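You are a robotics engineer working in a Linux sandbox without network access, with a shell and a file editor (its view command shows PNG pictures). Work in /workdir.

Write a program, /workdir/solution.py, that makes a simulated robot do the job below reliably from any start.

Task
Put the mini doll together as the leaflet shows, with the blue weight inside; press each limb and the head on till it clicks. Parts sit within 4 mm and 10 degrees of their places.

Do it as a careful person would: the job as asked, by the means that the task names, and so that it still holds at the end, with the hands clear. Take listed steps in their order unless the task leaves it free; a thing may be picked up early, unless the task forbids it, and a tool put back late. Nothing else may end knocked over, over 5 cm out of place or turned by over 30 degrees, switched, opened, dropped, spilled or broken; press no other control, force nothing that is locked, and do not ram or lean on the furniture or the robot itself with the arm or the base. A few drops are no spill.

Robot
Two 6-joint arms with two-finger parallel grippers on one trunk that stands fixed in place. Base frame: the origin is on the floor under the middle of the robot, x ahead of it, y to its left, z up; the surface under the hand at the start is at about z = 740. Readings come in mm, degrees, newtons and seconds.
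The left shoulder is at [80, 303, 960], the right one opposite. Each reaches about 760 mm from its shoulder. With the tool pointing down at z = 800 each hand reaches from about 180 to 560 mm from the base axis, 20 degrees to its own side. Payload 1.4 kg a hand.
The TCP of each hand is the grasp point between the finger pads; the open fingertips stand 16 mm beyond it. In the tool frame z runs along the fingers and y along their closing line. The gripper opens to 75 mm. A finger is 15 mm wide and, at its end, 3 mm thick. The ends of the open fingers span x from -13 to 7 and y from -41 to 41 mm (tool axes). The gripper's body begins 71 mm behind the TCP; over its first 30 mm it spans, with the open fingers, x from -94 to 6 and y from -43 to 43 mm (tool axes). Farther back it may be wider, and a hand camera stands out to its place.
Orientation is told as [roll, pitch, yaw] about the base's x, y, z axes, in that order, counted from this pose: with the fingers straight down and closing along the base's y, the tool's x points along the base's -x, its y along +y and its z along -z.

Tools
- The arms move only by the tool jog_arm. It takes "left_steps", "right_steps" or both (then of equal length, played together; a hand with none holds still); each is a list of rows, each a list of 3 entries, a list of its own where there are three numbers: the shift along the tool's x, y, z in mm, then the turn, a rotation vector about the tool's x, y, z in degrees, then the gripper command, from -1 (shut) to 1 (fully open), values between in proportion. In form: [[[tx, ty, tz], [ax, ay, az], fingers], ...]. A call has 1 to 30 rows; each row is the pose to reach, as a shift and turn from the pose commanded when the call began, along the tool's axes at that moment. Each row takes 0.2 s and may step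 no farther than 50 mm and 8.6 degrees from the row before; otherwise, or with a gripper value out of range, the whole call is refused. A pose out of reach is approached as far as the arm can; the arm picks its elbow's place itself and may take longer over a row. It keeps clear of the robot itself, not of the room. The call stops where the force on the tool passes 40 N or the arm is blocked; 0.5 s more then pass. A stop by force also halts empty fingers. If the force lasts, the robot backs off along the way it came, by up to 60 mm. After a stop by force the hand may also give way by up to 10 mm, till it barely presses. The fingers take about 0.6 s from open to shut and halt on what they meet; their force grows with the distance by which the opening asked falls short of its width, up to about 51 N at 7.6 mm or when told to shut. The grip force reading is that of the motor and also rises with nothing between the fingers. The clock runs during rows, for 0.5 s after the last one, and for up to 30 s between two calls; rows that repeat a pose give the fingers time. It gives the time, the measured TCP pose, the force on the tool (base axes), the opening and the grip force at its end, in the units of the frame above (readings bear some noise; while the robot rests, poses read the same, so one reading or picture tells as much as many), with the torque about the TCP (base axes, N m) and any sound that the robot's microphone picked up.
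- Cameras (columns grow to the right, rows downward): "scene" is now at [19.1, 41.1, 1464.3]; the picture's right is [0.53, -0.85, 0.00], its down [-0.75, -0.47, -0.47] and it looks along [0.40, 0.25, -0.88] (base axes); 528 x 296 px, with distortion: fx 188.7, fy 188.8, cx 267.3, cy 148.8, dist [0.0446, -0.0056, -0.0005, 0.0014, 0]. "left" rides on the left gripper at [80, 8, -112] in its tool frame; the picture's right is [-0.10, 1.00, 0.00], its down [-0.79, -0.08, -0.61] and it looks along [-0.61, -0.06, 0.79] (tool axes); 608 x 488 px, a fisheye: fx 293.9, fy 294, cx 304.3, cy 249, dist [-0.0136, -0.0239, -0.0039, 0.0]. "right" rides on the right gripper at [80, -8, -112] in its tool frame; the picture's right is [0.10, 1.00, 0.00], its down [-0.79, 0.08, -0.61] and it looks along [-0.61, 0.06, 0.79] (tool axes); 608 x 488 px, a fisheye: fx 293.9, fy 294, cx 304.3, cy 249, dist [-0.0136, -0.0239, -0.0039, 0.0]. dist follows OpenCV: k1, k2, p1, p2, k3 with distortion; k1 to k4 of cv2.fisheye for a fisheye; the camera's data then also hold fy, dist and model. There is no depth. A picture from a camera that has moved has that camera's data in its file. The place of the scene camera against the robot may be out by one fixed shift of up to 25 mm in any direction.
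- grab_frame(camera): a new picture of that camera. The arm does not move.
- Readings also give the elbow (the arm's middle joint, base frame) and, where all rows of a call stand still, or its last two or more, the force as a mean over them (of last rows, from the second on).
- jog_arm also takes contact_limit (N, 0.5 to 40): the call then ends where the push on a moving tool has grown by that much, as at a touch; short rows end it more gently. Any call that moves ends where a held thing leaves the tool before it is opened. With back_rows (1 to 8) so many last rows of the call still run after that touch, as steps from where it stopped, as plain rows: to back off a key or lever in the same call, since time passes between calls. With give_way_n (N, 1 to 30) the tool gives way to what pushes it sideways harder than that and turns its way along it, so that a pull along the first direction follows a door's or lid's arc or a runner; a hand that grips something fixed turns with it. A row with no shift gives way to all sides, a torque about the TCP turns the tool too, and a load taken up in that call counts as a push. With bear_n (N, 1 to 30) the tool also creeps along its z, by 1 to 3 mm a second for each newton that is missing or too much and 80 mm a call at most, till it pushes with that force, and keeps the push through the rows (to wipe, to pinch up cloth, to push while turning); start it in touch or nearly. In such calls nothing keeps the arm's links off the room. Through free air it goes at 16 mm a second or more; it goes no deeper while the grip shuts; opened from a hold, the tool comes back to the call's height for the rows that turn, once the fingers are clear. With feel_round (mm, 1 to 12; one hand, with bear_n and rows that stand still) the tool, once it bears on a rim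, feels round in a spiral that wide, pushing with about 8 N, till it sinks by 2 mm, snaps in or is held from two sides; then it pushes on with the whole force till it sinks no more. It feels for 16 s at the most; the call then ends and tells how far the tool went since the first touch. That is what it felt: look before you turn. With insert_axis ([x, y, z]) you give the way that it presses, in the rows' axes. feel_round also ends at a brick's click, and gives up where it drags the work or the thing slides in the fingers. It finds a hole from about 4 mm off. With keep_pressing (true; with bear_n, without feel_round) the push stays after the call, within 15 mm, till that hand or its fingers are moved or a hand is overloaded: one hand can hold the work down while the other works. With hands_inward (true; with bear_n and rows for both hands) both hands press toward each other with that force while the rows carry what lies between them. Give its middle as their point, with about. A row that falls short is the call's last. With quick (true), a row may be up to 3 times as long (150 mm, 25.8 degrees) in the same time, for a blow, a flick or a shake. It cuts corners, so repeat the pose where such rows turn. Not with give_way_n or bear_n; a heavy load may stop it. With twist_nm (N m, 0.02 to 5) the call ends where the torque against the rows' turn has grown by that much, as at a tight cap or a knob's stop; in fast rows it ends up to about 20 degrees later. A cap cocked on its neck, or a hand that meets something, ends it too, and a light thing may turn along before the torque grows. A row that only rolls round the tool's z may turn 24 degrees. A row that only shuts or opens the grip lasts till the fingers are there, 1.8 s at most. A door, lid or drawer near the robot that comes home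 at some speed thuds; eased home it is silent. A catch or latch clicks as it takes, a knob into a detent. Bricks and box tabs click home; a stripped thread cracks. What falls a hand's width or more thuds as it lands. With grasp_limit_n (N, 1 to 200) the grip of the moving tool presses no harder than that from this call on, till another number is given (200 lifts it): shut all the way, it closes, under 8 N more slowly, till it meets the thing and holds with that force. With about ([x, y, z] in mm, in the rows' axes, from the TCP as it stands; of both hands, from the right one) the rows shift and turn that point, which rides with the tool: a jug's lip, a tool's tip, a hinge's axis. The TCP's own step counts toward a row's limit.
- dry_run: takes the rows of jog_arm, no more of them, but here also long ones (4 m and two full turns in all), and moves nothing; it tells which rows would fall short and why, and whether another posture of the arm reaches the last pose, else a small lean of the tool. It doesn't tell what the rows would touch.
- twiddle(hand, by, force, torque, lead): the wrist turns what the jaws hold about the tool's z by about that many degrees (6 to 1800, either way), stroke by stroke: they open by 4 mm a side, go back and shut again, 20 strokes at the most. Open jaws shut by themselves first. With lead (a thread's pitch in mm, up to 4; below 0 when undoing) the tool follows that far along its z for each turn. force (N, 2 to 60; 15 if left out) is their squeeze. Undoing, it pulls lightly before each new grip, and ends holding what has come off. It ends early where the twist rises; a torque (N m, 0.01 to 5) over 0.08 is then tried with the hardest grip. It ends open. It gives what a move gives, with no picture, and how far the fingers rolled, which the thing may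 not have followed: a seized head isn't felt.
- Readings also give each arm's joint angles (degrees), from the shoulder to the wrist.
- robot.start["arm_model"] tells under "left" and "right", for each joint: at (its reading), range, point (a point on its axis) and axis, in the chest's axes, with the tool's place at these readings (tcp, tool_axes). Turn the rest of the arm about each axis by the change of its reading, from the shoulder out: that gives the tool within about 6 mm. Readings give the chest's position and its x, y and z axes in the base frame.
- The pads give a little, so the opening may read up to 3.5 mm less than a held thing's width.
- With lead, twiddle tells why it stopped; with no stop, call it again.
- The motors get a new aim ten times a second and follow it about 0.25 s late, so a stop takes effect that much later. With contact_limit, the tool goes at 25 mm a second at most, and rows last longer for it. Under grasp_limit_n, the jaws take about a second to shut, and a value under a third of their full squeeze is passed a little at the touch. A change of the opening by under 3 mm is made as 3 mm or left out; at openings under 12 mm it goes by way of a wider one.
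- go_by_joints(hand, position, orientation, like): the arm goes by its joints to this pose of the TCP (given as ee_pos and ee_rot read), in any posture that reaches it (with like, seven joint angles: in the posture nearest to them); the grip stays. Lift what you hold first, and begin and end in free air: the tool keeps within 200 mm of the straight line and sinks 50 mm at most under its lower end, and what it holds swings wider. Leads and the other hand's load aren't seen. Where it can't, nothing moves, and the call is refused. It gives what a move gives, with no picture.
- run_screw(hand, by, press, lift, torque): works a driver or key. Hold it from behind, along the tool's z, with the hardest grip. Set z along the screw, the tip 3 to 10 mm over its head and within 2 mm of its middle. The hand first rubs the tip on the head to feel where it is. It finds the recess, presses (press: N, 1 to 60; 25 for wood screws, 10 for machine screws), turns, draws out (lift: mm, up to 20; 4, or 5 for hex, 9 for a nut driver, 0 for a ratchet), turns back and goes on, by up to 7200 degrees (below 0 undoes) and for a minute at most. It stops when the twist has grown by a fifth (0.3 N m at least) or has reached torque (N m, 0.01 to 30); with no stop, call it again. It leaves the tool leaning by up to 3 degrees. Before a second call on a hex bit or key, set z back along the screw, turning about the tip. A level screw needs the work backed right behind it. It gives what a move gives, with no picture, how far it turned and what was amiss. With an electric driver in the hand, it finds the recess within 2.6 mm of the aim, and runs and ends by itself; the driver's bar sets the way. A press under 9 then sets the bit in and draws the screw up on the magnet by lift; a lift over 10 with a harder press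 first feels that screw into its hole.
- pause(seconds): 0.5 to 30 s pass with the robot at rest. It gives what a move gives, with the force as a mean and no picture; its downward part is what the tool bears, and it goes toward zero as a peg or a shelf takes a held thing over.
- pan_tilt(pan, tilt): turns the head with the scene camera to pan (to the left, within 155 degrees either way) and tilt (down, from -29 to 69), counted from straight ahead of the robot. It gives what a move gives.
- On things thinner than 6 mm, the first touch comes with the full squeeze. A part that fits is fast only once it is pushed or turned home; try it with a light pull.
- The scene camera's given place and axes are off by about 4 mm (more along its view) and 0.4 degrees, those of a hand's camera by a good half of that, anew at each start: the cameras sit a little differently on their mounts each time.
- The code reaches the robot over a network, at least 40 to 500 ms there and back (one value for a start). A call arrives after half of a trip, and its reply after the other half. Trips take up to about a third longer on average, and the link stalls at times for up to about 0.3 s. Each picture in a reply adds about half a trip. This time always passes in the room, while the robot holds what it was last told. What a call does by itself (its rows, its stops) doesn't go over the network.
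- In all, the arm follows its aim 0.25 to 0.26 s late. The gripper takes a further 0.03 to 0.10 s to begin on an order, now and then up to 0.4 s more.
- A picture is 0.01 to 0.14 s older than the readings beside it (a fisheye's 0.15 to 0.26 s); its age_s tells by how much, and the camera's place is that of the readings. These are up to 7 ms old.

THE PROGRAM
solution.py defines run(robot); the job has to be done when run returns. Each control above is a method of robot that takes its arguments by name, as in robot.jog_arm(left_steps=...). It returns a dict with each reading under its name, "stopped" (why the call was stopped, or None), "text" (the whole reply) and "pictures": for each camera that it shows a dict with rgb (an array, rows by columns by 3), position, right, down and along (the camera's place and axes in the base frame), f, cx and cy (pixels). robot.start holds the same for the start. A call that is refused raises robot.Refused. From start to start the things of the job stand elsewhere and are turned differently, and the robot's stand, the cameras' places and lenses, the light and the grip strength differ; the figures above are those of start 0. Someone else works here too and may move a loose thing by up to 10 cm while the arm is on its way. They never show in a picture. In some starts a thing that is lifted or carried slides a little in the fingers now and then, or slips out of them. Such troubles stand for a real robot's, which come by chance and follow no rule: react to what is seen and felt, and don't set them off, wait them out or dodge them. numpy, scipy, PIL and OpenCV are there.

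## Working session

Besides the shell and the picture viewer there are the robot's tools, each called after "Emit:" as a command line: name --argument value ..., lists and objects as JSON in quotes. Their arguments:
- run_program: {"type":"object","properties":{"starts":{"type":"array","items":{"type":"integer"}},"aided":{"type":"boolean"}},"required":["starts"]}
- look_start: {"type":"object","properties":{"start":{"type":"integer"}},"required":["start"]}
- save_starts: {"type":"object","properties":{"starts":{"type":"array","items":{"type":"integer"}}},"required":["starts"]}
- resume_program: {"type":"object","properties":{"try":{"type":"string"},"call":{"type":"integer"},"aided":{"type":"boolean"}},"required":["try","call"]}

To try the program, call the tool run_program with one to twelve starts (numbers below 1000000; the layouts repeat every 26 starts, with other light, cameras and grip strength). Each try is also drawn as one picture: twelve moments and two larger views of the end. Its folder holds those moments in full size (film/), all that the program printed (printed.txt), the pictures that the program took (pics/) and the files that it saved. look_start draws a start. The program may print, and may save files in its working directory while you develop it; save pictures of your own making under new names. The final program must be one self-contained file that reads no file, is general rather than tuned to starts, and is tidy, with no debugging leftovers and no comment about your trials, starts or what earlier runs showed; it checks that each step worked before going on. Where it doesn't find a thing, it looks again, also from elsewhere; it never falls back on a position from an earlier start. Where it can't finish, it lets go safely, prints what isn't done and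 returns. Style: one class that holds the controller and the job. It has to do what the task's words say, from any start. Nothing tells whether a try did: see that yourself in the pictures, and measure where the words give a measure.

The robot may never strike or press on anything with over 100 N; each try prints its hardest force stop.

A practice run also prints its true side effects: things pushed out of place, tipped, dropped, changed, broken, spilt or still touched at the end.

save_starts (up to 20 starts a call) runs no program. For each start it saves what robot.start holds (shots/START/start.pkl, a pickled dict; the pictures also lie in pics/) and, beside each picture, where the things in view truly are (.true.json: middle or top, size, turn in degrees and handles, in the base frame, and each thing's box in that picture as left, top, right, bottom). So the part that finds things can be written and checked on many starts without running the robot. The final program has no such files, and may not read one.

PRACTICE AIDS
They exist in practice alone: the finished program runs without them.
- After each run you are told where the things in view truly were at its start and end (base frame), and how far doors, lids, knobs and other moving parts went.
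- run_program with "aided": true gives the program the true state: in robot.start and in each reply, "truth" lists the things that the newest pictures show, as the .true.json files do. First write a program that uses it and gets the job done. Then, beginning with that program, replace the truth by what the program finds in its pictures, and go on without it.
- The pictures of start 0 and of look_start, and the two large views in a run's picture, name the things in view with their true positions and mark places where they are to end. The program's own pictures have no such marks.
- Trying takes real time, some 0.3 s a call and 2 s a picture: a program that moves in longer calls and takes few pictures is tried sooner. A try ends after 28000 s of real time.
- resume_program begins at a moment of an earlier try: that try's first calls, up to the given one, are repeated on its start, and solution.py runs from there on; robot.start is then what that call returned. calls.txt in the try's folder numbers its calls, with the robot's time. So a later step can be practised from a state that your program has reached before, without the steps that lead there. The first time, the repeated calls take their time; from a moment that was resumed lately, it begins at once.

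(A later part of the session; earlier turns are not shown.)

```bash
cd /workdir; cat src/a_geometry.py src/b_models.py
```

```text
"""Puts the mini doll together: weight, legs, arms, head and soother.

Millimetres, degrees and newtons throughout. A pose is a 4 x 4 matrix, a twist
is a shift followed by a rotation vector.
"""
from types import SimpleNamespace

import cv2
import numpy as np
from scipy import ndimage
from scipy.interpolate import PchipInterpolator
from scipy.spatial import ConvexHull

RAD = np.pi / 180
TABLE = 740.0
UP = np.array([0.0, 0.0, 1.0])


class Record(SimpleNamespace):
    """Plain data that equals only itself."""
    __eq__, __ne__, __hash__ = object.__eq__, object.__ne__, object.__hash__


# ------------------------------------------------------------------ geometry

def norm(v):
    return np.linalg.norm(v, axis=-1)


def unit(v):
    return np.asarray(v, float) / (norm(v)[..., None] + 1e-12)


def wrap(angle):
    return (angle + 180) % 360 - 180


def azimuth(v):
    return np.arctan2(v[..., 1], v[..., 0]) / RAD


def turn(axis, angle):
    """Pose(s) of a rotation about the x (0), y (1) or z (2) axis."""
    angle = np.asarray(angle, float) * RAD
    i, j = (axis + 1) % 3, (axis + 2) % 3
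    m = np.zeros(angle.shape + (4, 4))
    m[..., axis, axis] = m[..., 3, 3] = 1
    m[..., i, i] = m[..., j, j] = np.cos(angle)
    m[..., j, i] = np.sin(angle)
    m[..., i, j] = -np.sin(angle)
    return m


def shift(*p):
    """Pose(s) of a shift, given as one vector or as x, y, z."""
    p = np.asarray(p[0], float) if len(p) == 1 else np.stack(np.broadcast_arrays(*p), -1)
    m = np.zeros(p.shape[:-1] + (4, 4)) + np.eye(4)
    m[..., :3, 3] = p
    return m


def raised(m, height):
    return shift(0, 0, height) @ m


def inverse(m):
    return np.linalg.inv(m)


def apply(m, p):
    return np.asarray(p, float) @ np.swapaxes(m[..., :3, :3], -1, -2) + (
        m[..., None, :3, 3] if np.ndim(p) > 1 else m[..., :3, 3])


def moved_balls(m, balls):
    """Balls, as rows of x, y, z and radius, at the pose(s) m."""
    centres = apply(m, balls[..., :3])
    return np.concatenate([centres, np.broadcast_to(balls[..., 3:], centres.shape[:-1] + (1,))], -1)


def pose_of(twist):
    m = shift(twist[:3])
    m[:3, :3] = cv2.Rodrigues(np.asarray(twist[3:], float) * RAD)[0]
    return m


def twist_of(m):
    return np.r_[m[:3, 3], cv2.Rodrigues(m[:3, :3].copy())[0].ravel() / RAD]


def about(centre, twist):
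    """Pose that shifts a point and turns about it."""
    return shift(centre) @ pose_of(twist) @ shift(-np.asarray(centre))


def twist_about(centre, m):
    return twist_of(shift(-np.asarray(centre)) @ m @ shift(centre))


def adjoint(m):
    """Takes twists from the frame m to the frame in which m is given."""
    a = np.zeros((6, 6))
    a[:3, :3] = a[3:, 3:] = m[:3, :3]
    a[:3, 3:] = np.cross(m[:3, 3], m[:3, :3].T).T * RAD
    return a


def between(a, b, n):
    """n poses on the straight way from a to b, ending at b."""
    step = twist_of(inverse(a) @ b)
    return np.array([a @ pose_of(step * k / n) for k in range(1, n + 1)])


# ------------------------------------------------------------------ the arms

SIDE = {"left": 1, "right": -1}
OTHER = {"left": "right", "right": "left"}
DOWN = np.diag([-1.0, 1.0, -1.0, 1.0])
JOINT_LOW = np.array([-148, -88, 33, -88, 2, -118.0])
JOINT_HIGH = np.array([173, 118, 175, 88, 178, 118.0])
STIFFNESS = np.array([80, 80, 80, 10, 10, 10.0]) * RAD     # N m per degree
DEAD_BAND = np.array([0.25, 0.5, 0.45, 0.35, 0.42, 0.33])     # lag of a joint by friction
WRIST_TO_TCP = np.array([44, 0, 166.3])
LEVER = np.array([4.19, 0, -0.3])     # the readings make up by so many mm for a degree of error in the wrist's pitch
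OPEN = 75.0
FINGERS, HAND = 44, 69                                     # so many balls cover the fingers, and the whole hand
STAND = np.array([[-300, -428, 800], [165, 428, 872.0]])   # the plate that carries the arms


def tool_pose(point, tilt, heading):
    """Fingers down, tilted towards the heading, closing level across it."""
    return shift(point) @ turn(2, heading) @ turn(1, -np.asarray(tilt)) @ DOWN


def links(hand, q):
    """Frames of the six joints and of the tool."""
    s, q = SIDE[hand], np.moveaxis(np.asarray(q, float), -1, 0)
    frames = [shift(60, 300 * s, 960) @ turn(2, -s * q[0])]
    for step in (shift(20, 0, 0) @ turn(1, q[1]), shift(0, 0, 264) @ turn(1, q[2] - 90),
                 shift(245, 0, 60) @ turn(1, q[3] - 90),
                 shift(0, 0, -74) @ turn(0, s * (q[4] - 90)), turn(2, s * q[5]),
                 DOWN @ shift(WRIST_TO_TCP)):
        frames.append(frames[-1] @ step)
    return frames


def forward(hand, q):
    return links(hand, q)[-1]


def joint_twists(hand, q):
    """Twist about the base's origin of a degree of each joint, as columns."""
    s = SIDE[hand]
    frames = links(hand, q)
    axes = np.array([f[:3, i] * sign for f, i, sign in
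                     zip(frames, (2, 1, 1, 1, 0, 2), (-s, 1, 1, 1, s, s))])
    points = np.array([f[:3, 3] for f in frames[:6]])
    return np.hstack([np.cross(points, axes) * RAD, axes]).T


def backward(hand, tool):
    """Joint angles for the tool pose(s); out of reach, the elbow comes out below its limit."""
    s = SIDE[hand]
    wrist = apply(tool, -WRIST_TO_TCP) - [60, 300 * s, 960]
    swing = azimuth(wrist)
    r = turn(2, -swing) @ tool @ DOWN
    pitch = np.arctan2(r[..., 0, 2], r[..., 2, 2])
    x = np.hypot(wrist[..., 0], wrist[..., 1]) + 74 * np.sin(pitch) - 20
    z = wrist[..., 2] + 74 * np.cos(pitch)
    upper, lower = 264, np.hypot(245, 60)
    bend = np.arccos(np.clip((x * x + z * z - upper ** 2 - lower ** 2) / (2 * upper * lower), -1, 1))
    q2 = (np.arctan2(x, z) - np.arctan2(lower * np.sin(bend), upper + lower * np.cos(bend))) / RAD
    q3 = (bend + np.arctan2(60, 245)) / RAD
    return np.stack([-s * swing, q2, q3, wrap(pitch / RAD - q2 - q3 + 180),
                     90 - s * np.arcsin(np.clip(r[..., 1, 2], -1, 1)) / RAD,
                     s * np.arctan2(r[..., 1, 0], r[..., 1, 1]) / RAD], -1)


def joint_margin(q):
    return np.minimum(q - JOINT_LOW, JOINT_HIGH - q).min(-1)


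def hand_balls(opening):
    """Balls (x, y, z, radius) in the tool frame that cover the hand; the fingers come first."""
    finger = [(4, 1.5, 12.5, 3.6), (3, 2, 7, 4.2), (-2, 2, 7, 4.2), (2.5, 2.5, 0, 4.8), (-6, 2.5, 0, 5.5),
              (2, 3, -9, 5.5), (-6, 3, -9, 6), (-14, 3, -9, 6), (1, 4.5, -20, 7), (-11, 4.5, -20, 7.5),
              (-22, 4, -20, 7), (-1, 7, -33, 9), (-17, 7, -33, 10), (-33, 6, -33, 9), (-3, 11, -50, 12),
              (-24, 11, -50, 13), (-46, 9, -48, 11), (-66, 9, -56, 10), (-86, 9, -62, 10),
              (-4, 11, -65, 11), (-26, 11, -65, 12), (-48, 11, -65, 12)]
    balls = [(x, s * (y + opening / 2), z, r) for s in (1, -1) for x, y, z, r in finger]
    balls += [(x, y, -80, 16) for x in (-8, -32, -56, -80) for y in (-32, -11, 11, 32)]
    balls += [(-44, 0, z, 33) for z in (-105, -135, -165)] + [(-85, 0, -103, 24)]
    balls += [(83, 0, -116, 22), (58, 0, -122, 11), (38, 0, -124, 11), (16, 0, -126, 12), (-4, 0, -128, 12)]
    return np.array(balls, float)


def arm_balls(hand, q):
    """Balls that cover the upper arm and the forearm."""
    joints = np.stack([frame[..., :3, 3] for frame in links(hand, q)[1:5]], -2)
    blend = np.array([np.interp(np.r_[0:2.01:0.25, 3], range(4), row) for row in np.eye(4)]).T
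    centres = blend @ joints
    return np.concatenate([centres, np.full(centres.shape[:-1] + (1,), 42.0)], -1)


def hand_hulls(opening):
    """Planes of the convex pieces of the hand that can hide things, in the tool frame."""
    pieces = [[(x, y, z) for x in (-94, 8) for y in (-50, 50) for z in (-57, -95)],
              [(x, y, z) for x in (-80, -12) for y in (-32, 32) for z in (-95, -230)],
              [(x, y, z) for x in (-20, 72) for y in (-10, 10) for z in (-115, -135)]]
    edge = [(8.5, 17.5, 4), (-2, 17.5, 4), (8.5, -10, 9), (8.5, -57, 25), (-68, -57, 22)]
    for s in (1, -1):
        pieces.append([(x, s * (opening / 2 + y), z) for x, z, thick in edge for y in (-1, thick)])
    return [ConvexHull(p).equations for p in pieces]


# ------------------------------------------------------- shapes of the parts
# The torso, head, weight and soother stand on their origin, with x to the doll's
# front. A limb has its origin in the mouth of its socket, x away from the torso.

SKIN, WHITE, HAIR, BLUE, TEAL, HOLE, DULL = range(1, 8)
VOXEL = 0.7


def smooth(rows, n):
    k = np.arange(len(rows))
    return PchipInterpolator(k, np.asarray(rows, float))(np.linspace(0, k[-1], n * k[-1] + 1))


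def loft(centres, u, v, n):
    """Closed grid of points through rings with these centres and half axes."""
    a = np.arange(n)[:, None] * 2 * np.pi / n
    grid = centres[:, None] + (1 + (np.pi / n) ** 2 / 3) * (np.cos(a) * u[:, None] + np.sin(a) * v[:, None])
    ends = [centres[i] + (grid[i] - centres[i]) * 0.01 for i in (0, -1)]
    return np.concatenate([ends[0][None], grid, ends[1][None]])


def lathe(rows, n):
    """Rings about z from rows of z, half x[, half y[, centre x]]."""
    rows = np.asarray(rows, float).T
    zero = 0 * rows[0]
    return loft(np.c_[rows[3] if len(rows) > 3 else zero, zero, rows[0]],
                np.c_[rows[1], zero, zero], np.c_[zero, rows[min(2, len(rows) - 1)], zero], n)


def egg(centre, radii, n=20):
    a = np.linspace(0.12, np.pi - 0.12, n // 2 + 1)
    return lathe(np.c_[-np.cos(a), np.sin(a)], n) * radii + centre


def stud(seat, radius):
    """A flat boss with its white peg."""
    rows = [(-10, radius), (-5, radius), (-2.5, radius), (-0.6, radius), (0, radius - 0.6),
            (0, 4.62), (2.4, 4.6), (4.8, 4.6), (7.1, 3.3)]
    return apply(seat @ turn(1, 90), lathe(rows, 28)), [SKIN] * 6 + [WHITE] * 4


HIP = {s: shift(24.55, 15.8 * s, 14.8) @ turn(2, 22.25 * s) for s in (1, -1)}
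SHOULDER = {s: shift(2.94, 28.15 * s, 67.9) @ turn(2, 76.64 * s) for s in (1, -1)}


def torso_shape():
    nappy = smooth([(2, 22.83, 25.82), (9.9, 24.13, 27.95), (17.9, 24.79, 28.53),
                    (26.8, 25.75, 29.13), (35.68, 24.98, 28.96)], 3)
    chest = smooth([(35.98, 24.73, 28.31), (44.7, 24.11, 28.04), (55.6, 23.45, 27.19),
                    (66.5, 22.52, 26.55), (74.5, 21.98, 24.87), (80.4, 21.29, 22.99),
                    (85.4, 18.1, 18.48), (88.4, 16.29, 16.03)], 3)
    neck = [(91.4, 13.73, 13.73), (94.3, 13.73, 13.73), (95.3, 12.22, 12.22), (95.3, 11.13, 11.13)]
    body = lathe(np.vstack([nappy, chest, neck]), 72)
    colours = [WHITE] * (len(nappy) + 1) + [SKIN] * (len(chest) + 3) + [HOLE]
    return ([(body, colours)] + [stud(seat, 12.24) for seat in HIP.values()]
            + [stud(seat, 10.26) for seat in SHOULDER.values()])


def leg_shape():
    rows = smooth([(0, 13.50, 13.62, 0), (6.90, 13.74, 13.82, 0), (14.71, 13.92, 13.83, -0.11),
                   (23.56, 13.63, 13.64, -0.14), (32.41, 12.20, 12.36, -0.80), (41.27, 11.16, 11.18, -2.11),
                   (49.19, 10.59, 10.64, -3), (57, 9.27, 9.35, -3.87), (64.91, 8.02, 8.02, -4.92),
                   (72.84, 7.09, 7.32, -5.84)], 4)
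    shank = apply(turn(1, 90) @ turn(2, 180), lathe(np.vstack([(0, 4.80, 4.80, 0), rows]), 40))
    return [(shank, [HOLE] + [SKIN] * (len(rows) + 1)),
            (egg((74.51, 0, 3.28), (6.06, 8.77, 16.96), 56), SKIN),
            (egg((75.12, 0, 15.89), (2.97, 8.42, 3.89), 28), SKIN)]


def arm_shape(side):
    rows = smooth([(0, 0, 0, 10.65, 10.68, 0), (7.25, 0, 0, 10.73, 10.82, 0),
                   (14.49, -0.09, 0.04, 10.97, 10.87, 2), (21.74, 0.67, 0.07, 10.52, 10.46, 12),
                   (29.2, 3.01, 0.11, 10.12, 9.94, 40), (29.61, 6.16, 0.24, 9.83, 9.68, 68),
                   (32.79, 18.63, 0.59, 8.42, 8.25, 78), (35.37, 27.95, 0.86, 7.46, 7.16, 80),
                   (36.46, 36.23, 1.29, 6.94, 6.67, 80), (36.36, 41.49, 1.44, 7.05, 8.04, 80)], 4)
    rows = np.vstack([(0, 0, 0, 4.8, 4.8, 0), rows])
    bend, zero = rows[:, 5] * RAD, 0 * rows[:, 0]
    limb = loft(rows[:, :3], np.c_[-np.sin(bend), np.cos(bend), zero] * rows[:, 3:4],
                np.c_[zero, zero, rows[:, 4]], 36)
    pieces = [(limb, [HOLE] + [SKIN] * len(rows)),
              (egg((36.41, 41.98, 1.39), (7.03, 8.98, 7.89)), SKIN),
              (egg((36.15, 48.15, 1.68), (5.22, 2.28, 9.05)), SKIN),
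              (egg((31.09, 44.75, 2.11), (3.77, 2.57, 5.21)), SKIN)]
    return [(grid * [1, -side, 1], colour) for grid, colour in pieces]


def head_shape():
    ball = egg((0, 0, 0), (1, 1, 1), 72)
    x, y, z = np.moveaxis(ball, 2, 0)
    bulge = -0.16 * x * z - 0.55 * z * (1 - z * z) - 0.08 * x * y * y + 0.6 * z * y * y
    skull = ball * ((29.93, 27.18, 30.61) + bulge[..., None]) + (1.12, 0, 36.43)
    pieces = [(lathe(np.c_[[0, 4, 8, 12, 17], np.linspace(17.72, 18.6, 5)], 48), SKIN), (skull, HAIR),
              (egg((9.14, 0, 22.37), (20.44, 22.37, 20.6), 48), SKIN),
              (egg((17.79, 0, 10.72), (6.76, 8.56, 8.96), 24), SKIN),
              (egg((28.52, 0, 27.36), (5.27, 4.53, 3.39), 16), SKIN),
              (egg((32.08, 0, 17.85), (2.96, 4.81, 2.63), 16), SKIN)]
    for s in (1, -1):
        pieces += [(egg((16.36, 10.66 * s, 21.24), (11.3, 10.26, 11.69), 24), SKIN),
                   (egg((0, 27 * s, 29.83), (4.78, 3.17, 7.06), 24), SKIN)]
    return pieces


def weight_shape():
    return [(lathe([(0, 9.4)] + [(z, 10.35) for z in np.linspace(1, 79.9, 21)] + [(80.9, 9.4)], 36), BLUE)]


def soother_shape():
    rows = [(0, 9.9), (0.6, 10.5), (2.3, 10.5), (2.9, 9.9), (3.1, 5.8), (8, 5.8), (13.6, 5.7), (15, 4.3)]
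    return [(lathe(rows, 48), [DULL] * 2 + [TEAL] * 7)]


def mesh_edges(grid, colours):
    """Per edge: middle, the normals and colours of its two faces, length, way across it."""
    beside = np.roll(grid, -1, 1)
    normal = unit(np.cross(beside[1:] - grid[:-1], grid[1:] - beside[:-1]))
    centre = (grid[1:] + grid[:-1] + beside[1:] + beside[:-1]) / 4
    normal *= np.sign(((centre - centre.mean((0, 1))) * normal).sum())
    along = [(grid[1:] + grid[:-1]) / 2, np.roll(normal, 1, 1), normal, colours, colours,
             norm(grid[1:] - grid[:-1]), centre - np.roll(centre, 1, 1)]
    around = [(grid + beside)[1:-1] / 2, normal[:-1], normal[1:], colours[:-1], colours[1:],
              norm(beside - grid)[1:-1], centre[1:] - centre[:-1]]
    return [np.concatenate([x.reshape(-1, *x.shape[2:]) for x in pair]) for pair in zip(along, around)]


def fill_voxels(model, grid, colours):
    points, labels = [], []
    closed = np.concatenate([grid, grid[:, :1]], 1)
    for a, b, colour in zip(closed, closed[1:], colours[:, 0]):
        band = np.linspace(a, b, int(norm(b - a).max() / VOXEL * 2) + 2)
        steps = int(norm(np.diff(band, axis=1)).max() / VOXEL * 2) + 2
        points.append(np.linspace(band[:, :-1], band[:, 1:], steps).reshape(-1, 3))
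        labels.append(np.full(len(points[-1]), colour))
    index = ((np.concatenate(points) - model.corner) / VOXEL).astype(int)
    low, high = index.min(0) - 1, index.max(0) + 2
    piece = np.zeros(high - low, np.uint8)
    piece[tuple((index - low).T)] = np.concatenate(labels)
    piece[ndimage.binary_fill_holes(piece > 0) & (piece == 0)] = np.bincount(colours.ravel()).argmax()
    room = model.voxels[tuple(map(slice, low, high))]
    room[room == 0] = piece[room == 0]


def build_model(pieces, balls):
    """Edges for the outline, voxels for what a part hides, balls for keeping clear of it."""
    pieces = [(grid, np.broadcast_to(np.reshape(colour, (-1, 1)), (len(grid) - 1, grid.shape[1])))
              for grid, colour in pieces]
    columns = [np.concatenate(c) for c in zip(*[mesh_edges(*piece) for piece in pieces])]
    model = Record(**dict(zip(("point", "normal1", "normal2", "colour1", "colour2", "length", "across"), columns)))
    low, high = model.point.min(0), model.point.max(0)
    model.middle, model.corner = (low + high) / 2, low - 3
    model.radius = norm(model.point - model.middle).max() + 1
    model.voxels = np.zeros(np.ceil((high - low + 6) / VOXEL).astype(int), np.uint8)
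    for piece in pieces:
        fill_voxels(model, *piece)
    model.balls = np.array(balls, float)
    solid = model.voxels > 0
    shell = np.random.default_rng(0).permutation(np.argwhere(solid & ~ndimage.binary_erosion(solid)))[:3500]
    model.cloud, model.cloud_colour = model.corner + VOXEL * (shell + 0.5), model.voxels[tuple(shell.T)]
    model.cloud_normal = -unit(np.stack(np.gradient(ndimage.gaussian_filter(solid * 1.0, 1.5)), -1)[tuple(shell.T)])
    model.hull = model.point[ConvexHull(model.point).vertices]
    model.colour = {BLUE: BLUE, TEAL: TEAL}.get(model.colour1[-1], SKIN)
    return model


def build_models():
    pegs = [(*apply(seat, (2, 0, 0)), 6) for seat in (*HIP.values(), *SHOULDER.values())]
    models = {
        "torso": build_model(torso_shape(), [(0, y, z, r) for y in (-4, 4) for z, r in
                                             ((14, 25), (30, 26), (50, 24), (68, 22))] + [(0, 0, 85, 16)] + pegs),
        "leg": build_model(leg_shape(), [(6, 0, 0, 14), (21, 0, 0, 14), (36, 0, -1, 12), (49, 0, -3, 11),
                                         (61, 0, -4, 9), (73, 0, -4, 9), (74, 0, 11, 9)]),
        "head": build_model(head_shape(), [(1, 0, 36, 31), (0, 0, 8, 19), (16, 0, 20, 19)]),
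        "weight": build_model(weight_shape(), [(0, 0, z, 11.5) for z in np.linspace(7, 74, 6)]),
        "soother": build_model(soother_shape(), [(0, 0, 2, 10), (0, 0, 10, 5.5)])}
    head = models["head"]
    head.cloud_colour[head.cloud @ [-0.62, 0, 0.78] < 24] = SKIN
    for name, s in SIDE.items():
        models[name + " arm"] = build_model(arm_shape(s), [
            (5, 0, 0, 11), (16, 0, 0, 11), (28, -3 * s, 0, 10.5), (32, -16 * s, 0, 9),
            (35, -29 * s, 1, 8), (36, -42 * s, 1, 9)])
    return models


ROUND = ("weight", "soother")
REST = {"torso": np.eye(4), "head": np.eye(4), "weight": np.eye(4), "soother": np.eye(4), "leg": shift(0, 0, 13.6),
        **{name + " arm": shift(0, 0, 12.4) @ turn(1, 3.5) @ turn(0, 3.4 * s) for name, s in SIDE.items()}}


def ways_to_lie(kind, model, any_way):
    """Poses on a floor at z = 0, turned all round: as the part usually lies, or in any way."""
    if not any_way:
        return turn(2, np.arange(0, 360, 360 if kind in ROUND else 10)) @ REST[kind]
    if kind in ROUND:
        tilted = turn(1, [0, 90] if kind == "weight" else [0, 113, 180])
    elif kind[-3:] in ("leg", "arm"):
        tilted = np.vstack([turn(0, np.arange(0, 360, 30)), turn(1, [-90])])
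    else:
        tilted = np.array([turn(1, tilt) @ turn(2, spin) for tilt in (0, 45, 90, 135, 180)
                           for spin in range(0, 360, 30 if tilt % 180 else 360)])
    tilted = shift(0, 0, -apply(tilted, model.hull)[..., 2].min(1)) @ tilted
    return (turn(2, np.arange(0, 360, 15))[:, None] @ tilted).reshape(-1, 4, 4)
```

```bash
cd /workdir; cat src/c_vision.py src/d_plan.py
```

```text
# -------------------------------------------------------------------- vision

FOCAL = 294.0      # misfits are counted in pixels of a hand camera
GRID = 56          # a patch is compared with a part on so many cells squared
CELLS = np.stack(np.divmod(np.arange(GRID * GRID), GRID), 1)


def soft(x):
    return 1 / (1 + np.exp(-np.clip(x, -30, 30)))


def table_colour(rgb):
    """Median colour of the green table top, or None where too little of it shows."""
    small = cv2.blur(rgb, (5, 5))[::3, ::3].astype(float)
    green = (small[..., 1] > 1.05 * small[..., [0, 2]].max(2)) & (small[..., 1] > 50)
    if green.sum() < 500:
        return None
    return np.median(small[green] / small[green][:, 1:2], 0) * np.median(small[green][:, 1])


def camera_pose(picture):
    z = unit(picture["along"])
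    x = unit(np.cross(picture["down"], z))
    pose = shift(picture["position"])
    pose[:3, :3] = np.c_[x, np.cross(z, x), z]
    return pose


def make_view(picture, table):
    """Lens data and, for each colour of the parts, how much each pixel looks like it."""
    view = Record(focal=np.array([picture["f"], picture["fy"]]), centre=np.array([picture["cx"], picture["cy"]]),
                  lens=[*picture["dist"][3::-1], 1], rgb=picture["rgb"])
    image = (picture["rgb"] * (np.array([0.84, 1, 0.84]) * table[1] / table)).astype(np.float32)
    r, g, b = cv2.split(image)
    view.tone = cv2.merge([0.12 * (r + g + b), r - g, 0.5 * (g - b)])
    r, g, b = cv2.split(cv2.GaussianBlur(image, (0, 0), 0.7))
    red, blue = np.log((r + 4) / (g + 4)), np.log((b + 4) / (g + 4))
    light = (r + g + b) / np.float32(2.68 * table[1])
    skin = np.maximum(soft((red - 0.27) / 0.04) * soft((-blue - 0.14) / 0.05),
                      soft((red - 0.4 * blue - 0.19) / 0.04) * soft((1 - light) / 0.1) * soft((-blue - 0.05) / 0.05))
    grey = soft((0.2 - red) / 0.04) * soft((red + 0.095) / 0.02) * soft((blue + 0.28) / 0.05)
    view.like = {
        SKIN: skin, HAIR: skin,
        WHITE: grey * soft((light - 0.45) / 0.08) * soft((0.12 - blue) / 0.04),
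        BLUE: soft((blue - 0.5 * red - 0.07) / 0.025) * soft((blue + 0.03) / 0.025),
        TEAL: soft((0.6 * blue - red - 0.2) / 0.03) * soft((0.08 - blue) / 0.03),
        HOLE: np.clip(0.3 - 0.9 * np.log(light + 0.02), 0, 3) * soft((red - 0.1) / 0.05)}
    view.green = (soft((-red - 0.06) / 0.025) * soft((-blue - 0.04) / 0.03) * soft((red + 0.36) / 0.03)
                  * soft((light - 0.13) / 0.03))
    view.ground = np.maximum(view.green, soft((red - 0.05) / 0.015) * soft((blue - 0.01) / 0.02))
    shade = np.log(image[..., 0] + 10)
    view.rough = np.minimum(np.abs(shade - cv2.medianBlur(shade, 3)), 0.08)
    view.dark = grey * soft((0.62 - light) / 0.06)
    view.black = grey * soft((0.42 - light) / 0.05)
    return view


def project(view, p):
    """Pixels of points in the camera frame."""
    r = norm(p[..., :2])[..., None] + 1e-9
    t = np.arctan2(r, p[..., 2:])
    return view.centre + view.focal * p[..., :2] / r * np.where(t < 1.45, t * np.polyval(view.lens, t * t), 9)


def rays_of(view, uv):
    """Unit rays in the camera frame through these pixels."""
    xy = (uv - view.centre) / view.focal
    t = r = norm(xy)[..., None] + 1e-9
    for _ in range(6):
        t = r / np.polyval(view.lens, t * t)
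    return np.concatenate([xy / r * np.sin(t), np.cos(t)], -1)


def in_picture(view, uv, border=1):
    inside = ((uv > border) & (uv < np.array(view.green.shape[::-1]) - 1 - border)).all(-1)
    return inside & (norm(uv - view.centre) < 301 - border)


def sample(image, uv):
    if uv.ndim == 2:
        return sample(image, uv[:, None])[:, 0]
    uv = uv.astype(np.float32)
    return cv2.remap(image, uv[..., 0], uv[..., 1], cv2.INTER_LINEAR)


def cast_on_model(model, pose, rays):
    """Distance and colour of what the camera's rays first hit of a part."""
    eye, rays = inverse(pose)[:3, 3], rays @ pose[:3, :3]
    distance, colour = np.full(len(rays), np.inf), np.zeros(len(rays), np.uint8)
    middle = rays @ (model.middle - eye)
    near = np.flatnonzero(norm(model.middle - eye) ** 2 - middle ** 2 < model.radius ** 2)
    if len(near):
        t = middle[near, None] + np.arange(-model.radius, model.radius, 1.2)
        index = ((eye - model.corner + t[..., None] * rays[near, None]) / VOXEL).astype(int)
        index = np.clip(index, 0, np.array(model.voxels.shape) - 1)
        hits = model.voxels[index[..., 0], index[..., 1], index[..., 2]] * (t > 0)
        first = np.arange(len(near)), (hits > 0).argmax(1)
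        colour[near] = hits[first]
        distance[near] = np.where(hits[first] > 0, t[first], np.inf)
    return distance, colour


def cast_on_hulls(hulls, rays):
    """Distance at which the camera's rays first enter one of these convex bodies."""
    distance = np.full(len(rays), np.inf)
    for planes in hulls:
        slope = rays @ planes[:, :3].T + 1e-12
        t = -planes[:, 3] / slope
        enter, leave = np.where(slope < 0, t, -np.inf).max(1), np.where(slope > 0, t, np.inf).min(1)
        distance = np.where((enter < leave) & (enter > 0), np.minimum(distance, enter), distance)
    return distance


def doubled(point, outward, length, colour):
    """Which outline points have another edge just outside them, closer than the voxels can tell."""
    sight, depth = unit(point), norm(point)[:, None]
    out, along = (depth * way @ sight.T for way in (outward, np.cross(outward, sight)))
    return ((out > 0.15) & (out < 1.6) & (np.abs(along) < 0.6 * length) & (outward @ outward.T > 0.8)
            & (colour[:, None] == colour)).any(1)


def outline(view, model, pose, around):
    """The points of a part's outline and markings that should show at this pose."""
    sight = model.point - inverse(pose)[:3, 3]
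    facing1, facing2 = (sight * model.normal1).sum(1), (sight * model.normal2).sum(1)
    marking = (model.colour1 != model.colour2) & (facing1 < 0) & (facing2 < 0)
    k = np.flatnonzero(((facing1 * facing2 < 0) | marking) & (model.length > 0.15))
    facing1, facing2, marking, sight = facing1[k], facing2[k], marking[k], unit(sight[k])
    colour1, colour2, across = model.colour1[k], model.colour2[k], model.across[k]

    tangent = unit(np.cross(across, model.normal1[k] + model.normal2[k]))
    sideways = np.cross(tangent, sight)
    sideways *= np.sign((sideways * across).sum(1) * np.where((colour1 == WHITE) | (colour2 == HOLE), -1, 1))[:, None]
    outward = np.abs(facing2)[:, None] * model.normal1[k] + np.abs(facing1)[:, None] * model.normal2[k]
    outward = unit(np.where(marking[:, None], sideways, outward))
    hole = (colour1 == HOLE) | (colour2 == HOLE)
    colour = np.where(marking, np.where(hole, HOLE, SKIN), np.where(facing1 < 0, colour1, colour2))
    length = model.length[k] * np.abs((tangent * np.cross(outward, sight)).sum(1))

    point, outward = apply(pose, model.point[k]), outward @ pose[:3, :3].T
    depth, rays = norm(point), unit(point + 1.3 * outward)
    distance, behind = np.full(len(k), np.inf), np.zeros(len(k), int)
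    for other, place in [(model, pose)] + around.parts + [(m, pose @ p) for m, p in around.riders]:
        d, c = cast_on_model(other, place, rays)
        behind, distance = np.where(d < distance, c, behind), np.minimum(distance, d)
    alike = (behind == colour) | (np.isin(behind, (SKIN, HAIR, HOLE)) & np.isin(colour, (SKIN, HAIR)))
    swap = (colour == WHITE) & (behind == SKIN)
    colour, behind = np.where(swap, SKIN, colour), np.where(swap, WHITE, behind)
    outward[swap] *= -1
    frontal = -np.maximum(facing1, facing2) / depth > 0.25
    shows = np.where(marking, (distance > depth - 5) & ((behind == WHITE) | hole) & frontal,
                     (distance > depth - 1.5) & ~alike)
    shows &= (cast_on_hulls(around.hulls, rays) > depth) & in_picture(view, project(view, point), 6)
    shows[shows] = ~doubled(point[shows], outward[shows], length[shows], colour[shows])
    shows &= colour != DULL
    by_hand = cast_on_hulls([planes - [0, 0, 0, 5] for planes in around.hulls], rays[shows]) < depth[shows] + 8
    return Record(local=model.point[k][shows], point=point[shows], outward=outward[shows], colour=colour[shows],
                  behind=behind[shows], length=np.minimum(length * FOCAL / depth, 4)[shows], by_hand=by_hand)


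def find_edges(view, line, reach):
    """Seeks the edge within so many pixels of each outline point; notes its plane and how sure it is."""
    sight = unit(line.point)
    steps = np.arange(-reach - 5, reach + 5.01, 0.5)
    uv = project(view, sight[:, None] + steps[:, None] * line.outward[:, None] / FOCAL)
    like = np.zeros(uv.shape[:2], np.float32)
    for colour in np.unique(line.colour):
        like[line.colour == colour] = sample(view.like[colour], uv[line.colour == colour])
    tone, inside = sample(view.tone, uv), in_picture(view, uv)
    rows, j = np.arange(len(sight)), np.arange(8, len(steps) - 8)

    def mean(values, first, last):
        return sum(values[:, j + t] for t in range(first, last + 1)) / (last - first + 1)

    change = mean(tone, -4, -2) - mean(tone, 2, 4)
    within = mean(like, -6, -3)
    score = np.maximum(np.clip(within - mean(like, 3, 6), 0, 1) * norm(change) / (norm(change) + 10),
                       np.clip(within, 0, 1) * 0.5 * soft((norm(change) - 9) / 2)) * inside[:, j - 8] * inside[:, j + 8]
    best = (score * np.exp(-0.5 * (steps[j] / (reach + 1)) ** 2)).argmax(1)
    slope = np.einsum("ijk,ik->ij", tone[:, :-2] - tone[:, 2:], unit(change[rows, best]))
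    window = j[best, None] + np.arange(-3, 4)
    window = window[rows, slope[rows[:, None], window - 1].argmax(1), None] + np.arange(-3, 4)
    slope = slope[rows[:, None], window - 1]
    slope = np.clip(slope - 0.4 * slope.max(1, keepdims=True), 0, None) + 1e-9
    line.offset = (slope * steps[window]).sum(1) / slope.sum(1)
    line.plane = line.outward - line.offset[:, None] / FOCAL * sight
    finger = np.where((line.behind == WHITE)[:, None], sample(view.black, uv), sample(view.dark, uv))
    line.clear = 1 - line.by_hand * mean(finger, 3, 8)[rows, best]
    line.sure = np.clip((score[rows, best] * line.clear - 0.15) / 0.3, 0, 1)


def fit_part(view, model, expected, spread, around, start=None, reaches=(8, 5, 3, 2, 2)):
    """Pose in the camera frame at which a part's outline lies on the picture's edges.

    Twists are taken about the part's middle. Besides the pose, the result holds what
    the picture alone says there (information, gradient) and the share that matches.
    """
    pose = expected if start is None else start
    prior = np.linalg.inv(spread)
    anchor = apply(expected, model.middle)
    for reach in reaches:
        line = outline(view, model, pose, around)
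        if len(line.point) < 8:
            return Record(pose=pose, match=0.0, shown=0.0, matched=0.0, oddness=0.0)
        find_edges(view, line, reach)
        scale = max(0.4, reach / 4)
        for power in (1, 1.5, 1.5, None):
            point, middle = apply(pose, line.local), apply(pose, model.middle)
            slope = FOCAL / norm(point)[:, None] * line.plane
            misfit = (slope * point).sum(1)
            slope = np.c_[slope, np.cross(point - middle, slope) * RAD]
            weight = line.sure * line.length / (1 + (misfit / scale) ** 2) ** (power or 1.5)
            weight /= 6 * scale ** 2 * (1 + (150 / norm(point)) ** 2)
            information, gradient = slope.T @ (slope * weight[:, None]), slope.T @ (weight * misfit)
            away = twist_about(anchor, pose @ inverse(expected))
            if power:
                pose = about(middle, -np.linalg.solve(information + prior, gradient + prior @ away)) @ pose
    shown = (line.length * np.maximum(line.clear, 0.3)).sum()
    matched = (line.sure * line.length * np.exp(-misfit ** 2 / (2 + (120 / norm(point)) ** 2))).sum()
    return Record(pose=pose, information=information, gradient=gradient, shown=shown, matched=matched,
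                  match=matched / (shown + 1e-9), oddness=away @ prior @ away)


def patches(view, colour, taken):
    """The free patches of a colour that the table mostly surrounds, each sampled on a grid about its centre."""
    labels = ndimage.label((view.like[colour] > 0.5) & ~taken)[0]
    whites = ndimage.label(ndimage.binary_opening((view.like[WHITE] > 0.5) & ~taken, np.ones((3, 3))))[0]
    for k in np.flatnonzero(np.bincount(labels.ravel())[1:] > (200 if colour == SKIN else 50)) + 1:
        own = labels == k
        away, size = cv2.distanceTransform((~own).astype(np.uint8), cv2.DIST_L2, 3), np.sqrt(own.sum())
        if view.ground[(away > 2) & (away < 6)].mean() < 0.4:
            continue
        white = np.isin(whites, np.setdiff1d(whites[away < 0.3 * size], whites[away > 0.8 * size]))
        own |= np.isin(labels, np.setdiff1d(labels[ndimage.binary_dilation(white, iterations=2)],
                                            labels[away > 0.8 * size]))
        own = ndimage.binary_fill_holes(own | white) & ~white
        if own.sum() < 40:
            continue
        patch = Record(cell=size / 16, centre=np.argwhere(own).mean(0)[::-1])
        uv = patch.centre + patch.cell * (CELLS + 0.5 - GRID / 2)
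        own, white, patch.rough = (sample(cv2.GaussianBlur(x.astype(np.float32), (0, 0), 0.5 * patch.cell), uv)
                                   for x in (own, white, view.rough))
        cover = np.minimum(3, 1 / (own + white + 1e-6))
        patch.own, patch.white, patch.inner = own * cover, white * cover, own > 0.98
        yield patch


def likeness(view, model, poses, patch):
    """How well the part at these poses looks like the patch, and how far in pixels it is off centre."""
    points = apply(poses, model.cloud)
    index = np.clip((project(view, points) - patch.centre) / patch.cell + GRID / 2, 0, GRID - 1).astype(int)
    facing = (points * (model.cloud_normal @ np.swapaxes(poses[:, :3, :3], 1, 2))).sum(2) < 0
    index = (index[..., 0] * GRID + index[..., 1]) * facing
    order, rows = np.argsort(-norm(points), 1), np.arange(len(poses))[:, None]
    drawn = np.zeros((len(poses), GRID * GRID), np.uint8)
    drawn[rows, index[rows, order]] = model.cloud_colour[order]
    drawn[:, 0] = 0
    white = drawn == WHITE
    own = (drawn > 0) & ~white
    both = (drawn > 0) @ (patch.own + patch.white) + own @ patch.own + white @ patch.white
    score = both / ((drawn > 0).sum(1) + patch.own.sum() + patch.white.sum())
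    if patch.inner.sum() > 20:
        rough, hair = patch.rough[patch.inner], drawn[:, patch.inner] == HAIR
        score += 0.04 * unit(hair - hair.mean(1, keepdims=True)) @ unit(rough - rough.mean())
    return score, patch.cell * (patch.own @ CELLS / patch.own.sum() - own @ CELLS / (own.sum(1)[:, None] + 1e-9))


def guess_poses(view, camera, model, ways, patch):
    """Poses in the camera frame at which a part that lies on the table in these ways covers the patch."""
    middles, uv = apply(ways, model.middle), np.tile(patch.centre, (len(ways), 1))
    for _ in range(2):
        rays = rays_of(view, uv) @ camera[:3, :3].T
        reach = (TABLE + middles[:, 2:] - camera[2, 3]) / np.minimum(rays[:, 2:], -0.1)
        poses = inverse(camera) @ shift(camera[:3, 3] + reach * rays - middles) @ ways
        score, miss = likeness(view, model, poses, patch)
        uv = uv + miss
    return poses, score


def identify(view, camera, model, ways, patch, around, tries):
    """The best fit of a part to the patch, if it lies in one of these ways."""
    poses, scores = guess_poses(view, camera, model, ways, patch)
    best = Record(merit=0.0)
    for _ in range(tries):
        k = scores.argmax()
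        if scores[k] < 0.72:
            break
        middle, up = apply(poses[k], model.middle), camera[2, :3]
        spread = np.diag([3.0] * 3 + [4.0] * 3) ** 2
        spread[:3, :3] += 0.06 ** 2 * np.outer(middle, middle)
        spread[3:, 3:] += 10 ** 2 * np.outer(up, up)
        fit = fit_part(view, model, poses[k], spread, around, reaches=(6, 4, 3, 2))
        fit.likeness = likeness(view, model, fit.pose[None], patch)[0][0]
        fit.merit = fit.likeness + 0.4 * (fit.match - 1) - 0.004 * fit.oddness
        best = fit if fit.merit > best.merit else best
        scores[(poses[:, :3, :3] * poses[k, :3, :3]).sum((1, 2)) > 2.7] = 0
    return best


# ------------------------------------------------------ room, grasps and jobs

MAP_CORNER, MAP_CELL = np.array([-100.0, -900.0]), 10.0
MAP = np.dstack([np.moveaxis(np.indices((120, 180)), 0, 2) * MAP_CELL + MAP_CORNER, np.full((120, 180), TABLE)])
TALL = TABLE + 275      # whatever stands on the table and is no part is taken to reach so high


def map_room(shots, balls):
    """From pictures with their cameras' poses: distances to the edge of the bare table and to tall things."""
    votes = np.zeros((2,) + MAP.shape[:2])
    for camera, view in shots:
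        points, things = apply(inverse(camera), MAP), moved_balls(inverse(camera), balls)
        uv = project(view, points)
        hidden = (norm(things[:, :3]) ** 2 - (unit(points) @ things[:, :3].T) ** 2 < (things[:, 3] + 10) ** 2).any(-1)
        hidden |= (box_gap(camera[:3, 3] + (MAP - camera[:3, 3]) * (1 - 110 / (camera[2, 3] - TABLE)), STAND) < 20)
        weight = in_picture(view, uv, 4) * ~hidden * (1 - sample(view.dark, uv)) * (400 / norm(points)) ** 3
        votes += weight * (np.array([sample(view.ground, uv), sample(view.green, uv)]) - 0.5)
    under = (norm(MAP[..., None, :2] - balls[:, :2]) < balls[:, 3] + 25).any(-1)
    flat, bare = (ndimage.binary_closing((v > 0.02) | under, iterations=2) for v in votes)
    flat = ndimage.binary_opening(flat, iterations=2)
    top = np.zeros(flat.shape, np.uint8)
    if flat.any():
        cv2.fillConvexPoly(top, cv2.convexHull(np.argwhere(flat)[:, ::-1].astype(np.int32)), 1)
    tall = ndimage.binary_opening((top > 0) & ~flat & (votes[0] < 0), iterations=4)
    tall = ndimage.binary_dilation(tall, iterations=8, mask=~flat)
    tall[-1, -1] = True
    return Record(edge=ndimage.distance_transform_edt(bare) * MAP_CELL - 5, flat=flat,
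                  tall=ndimage.distance_transform_edt(~tall) * MAP_CELL - 5)


def on_map(field, points):
    index = np.moveaxis((points[..., :2] - MAP_CORNER) / MAP_CELL, -1, 0)
    return ndimage.map_coordinates(field, index.reshape(2, -1), order=1, mode="nearest").reshape(index.shape[1:])


def box_gap(points, box):
    return norm(np.maximum(np.maximum(box[0] - points, points - box[1]), 0))


def ball_gaps(balls, others, from_above=False):
    """Least gap between each set of balls and each of the others; from above, also on the way down."""
    balls, others = balls.astype(np.float32), others.astype(np.float32)
    x, y, z = (balls[..., k, None] - others[:, k] for k in range(3))
    z = np.maximum(z, 0) if from_above else z
    return (np.sqrt(x * x + y * y + z * z) - balls[..., 3:]).min(-2) - others[:, 3]


def arm_gaps(balls, others, from_above=False):
    """Least gap between the balls of two hands with their arms, which the robot keeps farther apart."""
    balls, others = (b + (0, 0, 0, 20) * (b[..., 3:] > 40) for b in (balls, others))
    return ball_gaps(balls, others, from_above).min(-1)


TILTS = np.r_[-32:41:8, 44:65:4, 72]
# For each kind: the opening, the point of the tool that takes it, how near the fingertips may come to
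# the table, and lines through it that can be pinched (point, direction, whether it can be pressed on so).
HOLDS = {
    "torso": (OPEN, (-2, 0, 0), 3, [((0, 0, z), (0, 0, 1), True) for z in (44, 52, 60)]),
    "head": (OPEN, (0, 0, 6), 3, [((1, 0, 38), (0, 0, 1), True)]),
    "weight": (48, (1, 0, 9), 3, [((0, 0, 73), (0, 0, 1), True), ((0, 0, 42), (0, 0, 1), False)]),
    "soother": (32, (2, 0, 10), 4.5, [((0, 0, 10), (0, 0, 1), True)]),
    "leg": (50, (1, 0, 9), 3, [((44, 0, -2.4), (1, 0, 0), True), ((51, 0, -3.2), (1, 0, 0), True),
                               ((18, 0, 0), (1, 0, 0), False), ((63, 0, -4.5), (1, 0, 0), False)]),
    **{name + " arm": (42, (1, 0, 9), 3, [((x, 0, 0), (1, 0, 0), True) for x in (12, 15)] + [
        ((x, -y * s, 0.8), (0.2, -0.98 * s, 0), False) for x, y in ((33, 20), (36, 36))]) for name, s in SIDE.items()}}
SETTLES = {"torso": 15, "head": 15, "weight": 6, "soother": 50, "leg": 45, "left arm": 84, "right arm": 84}


def grasps_of(kind, model, lying):
    """Tool poses, in its own frame, that take a part which lies so on the table; their costs; which are firm.

    For the sake of reach there are also makeshift grasps, askew or with the very tips.
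    """
    opening, pinch, floor, lines = HOLDS[kind]
    tools, cost, firm = [], [], []
    for point, direction, is_firm in lines:
        direction = lying[:3, :3] @ direction
        if abs(direction[2]) < 0.7 and kind != "head":
            headings, skews = azimuth(direction) + np.array([0, 180]), (0, -15, 15)
        elif kind in ROUND + ("head",):
            headings, skews = azimuth(lying[:3, 0]) + np.arange(0, 360, 15), (0,)
        else:
            headings, skews = azimuth(lying[:3, 1 if kind == "torso" else 2]) + np.array([0, 180]), (0, -12, 12, 90)
        for skew in skews:
            for tips in (0, 3.5):
                makeshift = (abs(skew) > 12) + (tips > 0)
                tilts = np.repeat(TILTS[TILTS > (30 if tips else -90)], len(headings))
                tools.append(tool_pose(apply(lying, point) + 0.5 * tips * UP, tilts, np.resize(headings + skew, len(tilts)))
                             @ shift(-np.array(pinch) - tips * UP))
                cost.append(0.3 * ((tilts - 24) / 40) ** 2 + 0.4 * makeshift + 0.15 * (not is_firm))
                firm.append(np.full(len(tilts), is_firm and not makeshift))
    tools, balls = np.concatenate(tools), hand_balls(opening)
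    heights = apply(tools, balls[:, :3])[..., 2] - balls[:, 3] - TABLE
    lift = np.maximum(floor - heights[:, :FINGERS].min(1), 0)
    tools = inverse(lying) @ raised(tools, lift)
    free = (heights[:, FINGERS:].min(1) + lift > 4.5) & (ball_gaps(moved_balls(tools, balls), model.balls).min(1) > 1.5)
    return Record(tools=tools[free], cost=np.concatenate(cost)[free], firm=np.concatenate(firm)[free])


def landings_of(kind, hull, grasps, lying):
    """For each grasp: the best pose of the tool for setting the part down, in the frame of the settled part, and its cost.

    Where the usual way is out of the hand's reach, the part is tipped so that it settles by itself,
    or else left in a way from which it can be taken anew.
    """
    rest, balls = REST[kind], hand_balls(HOLDS[kind][0])
    ways = np.concatenate([np.broadcast_to(np.array([rest, lying])[:, None], (2,) + grasps.shape),
                           tool_pose((0, 0, 0), np.arange(-56, 73, 4), 0)[:, None] @ inverse(grasps)])
    turned = ways @ inverse(rest)
    ways = turn(2, -np.arctan2(turned[..., 1, 0] - turned[..., 0, 1], turned[..., 0, 0] + turned[..., 1, 1]) / RAD) @ ways
    ways[..., :2, 3] = (apply(rest, hull.mean(0)) - ways[..., :3, :3] @ hull.mean(0))[..., :2]
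    ways[..., 2, 3] = -(ways[..., 2, :3] @ hull[::3].T).min(-1)
    ways[0] = rest
    tipped = np.arccos(np.clip(turned[..., 2, 2], -1, 1)) / RAD
    cost = np.where(tipped < SETTLES[kind], 0.3 + tipped / 25, 7 + tipped / 90)
    cost[(ways[..., 2, 0] > 0.997) & (kind == "leg")] = 3
    cost[0], cost[1] = 0, np.minimum(cost[1], 6)
    tools = ways @ grasps
    heights = tools[..., 2, :3] @ balls[:, :3].T + tools[..., 2, 3:] - balls[:, 3]
    cost[(heights[..., :FINGERS].min(-1) < 1) | (heights[..., FINGERS:].min(-1) < 4) | (tools[..., 2, 2] > -0.25)] = np.inf
    cost += 2 * np.clip(np.abs(tools[..., 2, 1]) - 0.2, 0, 1)
    return inverse(rest) @ tools[cost.argmin(0), np.arange(len(grasps))], cost.min(0)


def tilt_of(tools):
    """How far the fingers lean from straight down; above 0 where the camera is underneath."""
    return np.arctan2(-tools[..., 2, 0], -tools[..., 2, 2]) / RAD


SPINS = turn(2, np.arange(0, 360, 15))
NECK = 95.3
RUN_UP = 24
MOUTH = shift(35.6, 0, 17.9) @ turn(1, 90)
ON_NECK = shift(0, 0, 88.0)


def lane_of(job, tools):
    """Tool poses at the seat and at the start of the way in, as far as that isn't just above."""
    return shift(np.outer(np.unique([0, max(job.entry + RUN_UP - 70 * job.out[2], 0)]), job.out))[:, None] @ tools


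def list_jobs():
    """The leaflet's steps. Seats are in the torso's frame, and out is the way by which a part leaves its seat.

    Samples are typical tool poses and holds those of the hand that steadies the torso; tilts are the
    least and the best for the hand that brings the part.
    """
    def above(z):
        return tool_pose((0, 0, z), np.array([[8], [32]]), np.arange(0, 360, 60)).reshape(-1, 4, 4)

    def limb(kind, seat, side, rank, point, tilts):
        holds = tool_pose(np.array([(0, 0, z) for z in (44, 52, 60)])[:, None, None], np.array([[56], [62]]),
                          side * np.array([79, 85, 90, 96])).reshape(-1, 4, 4) @ shift(2, 0, -5)
        return Record(kind=kind, rank=rank, seats=seat[None], out=seat[:3, 0], entry=7.1, tilts=tilts, holds=holds,
                      samples=seat @ tool_pose(point, np.array([44, 48]), 180))

    jobs = [Record(kind="weight", rank=0, seats=raised(SPINS, 24), out=UP, entry=NECK - 24, tilts=(-20, 16), holds=None,
                   samples=above(125))]
    jobs += [limb("leg", HIP[s], s, 1, (53, 0, 5.5), (42, 56)) for s in (1, -1)]
    jobs += [limb(name + " arm", SHOULDER[s], s, 2, (20, 0, 7), (42, 50)) for name, s in SIDE.items()]
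    jobs += [Record(kind="head", rank=3, seats=ON_NECK[None], out=UP, entry=7.3, tilts=(-20, 16), holds=None,
                    samples=above(135)),
             Record(kind="soother", rank=4, seats=ON_NECK @ MOUTH @ SPINS, out=np.array([1.0, 0, 0]), entry=0,
                    tilts=(-90, 60), holds=None, samples=tool_pose((52, 0, 114), 66, np.array([160, 180, 200])))]
    return jobs
```

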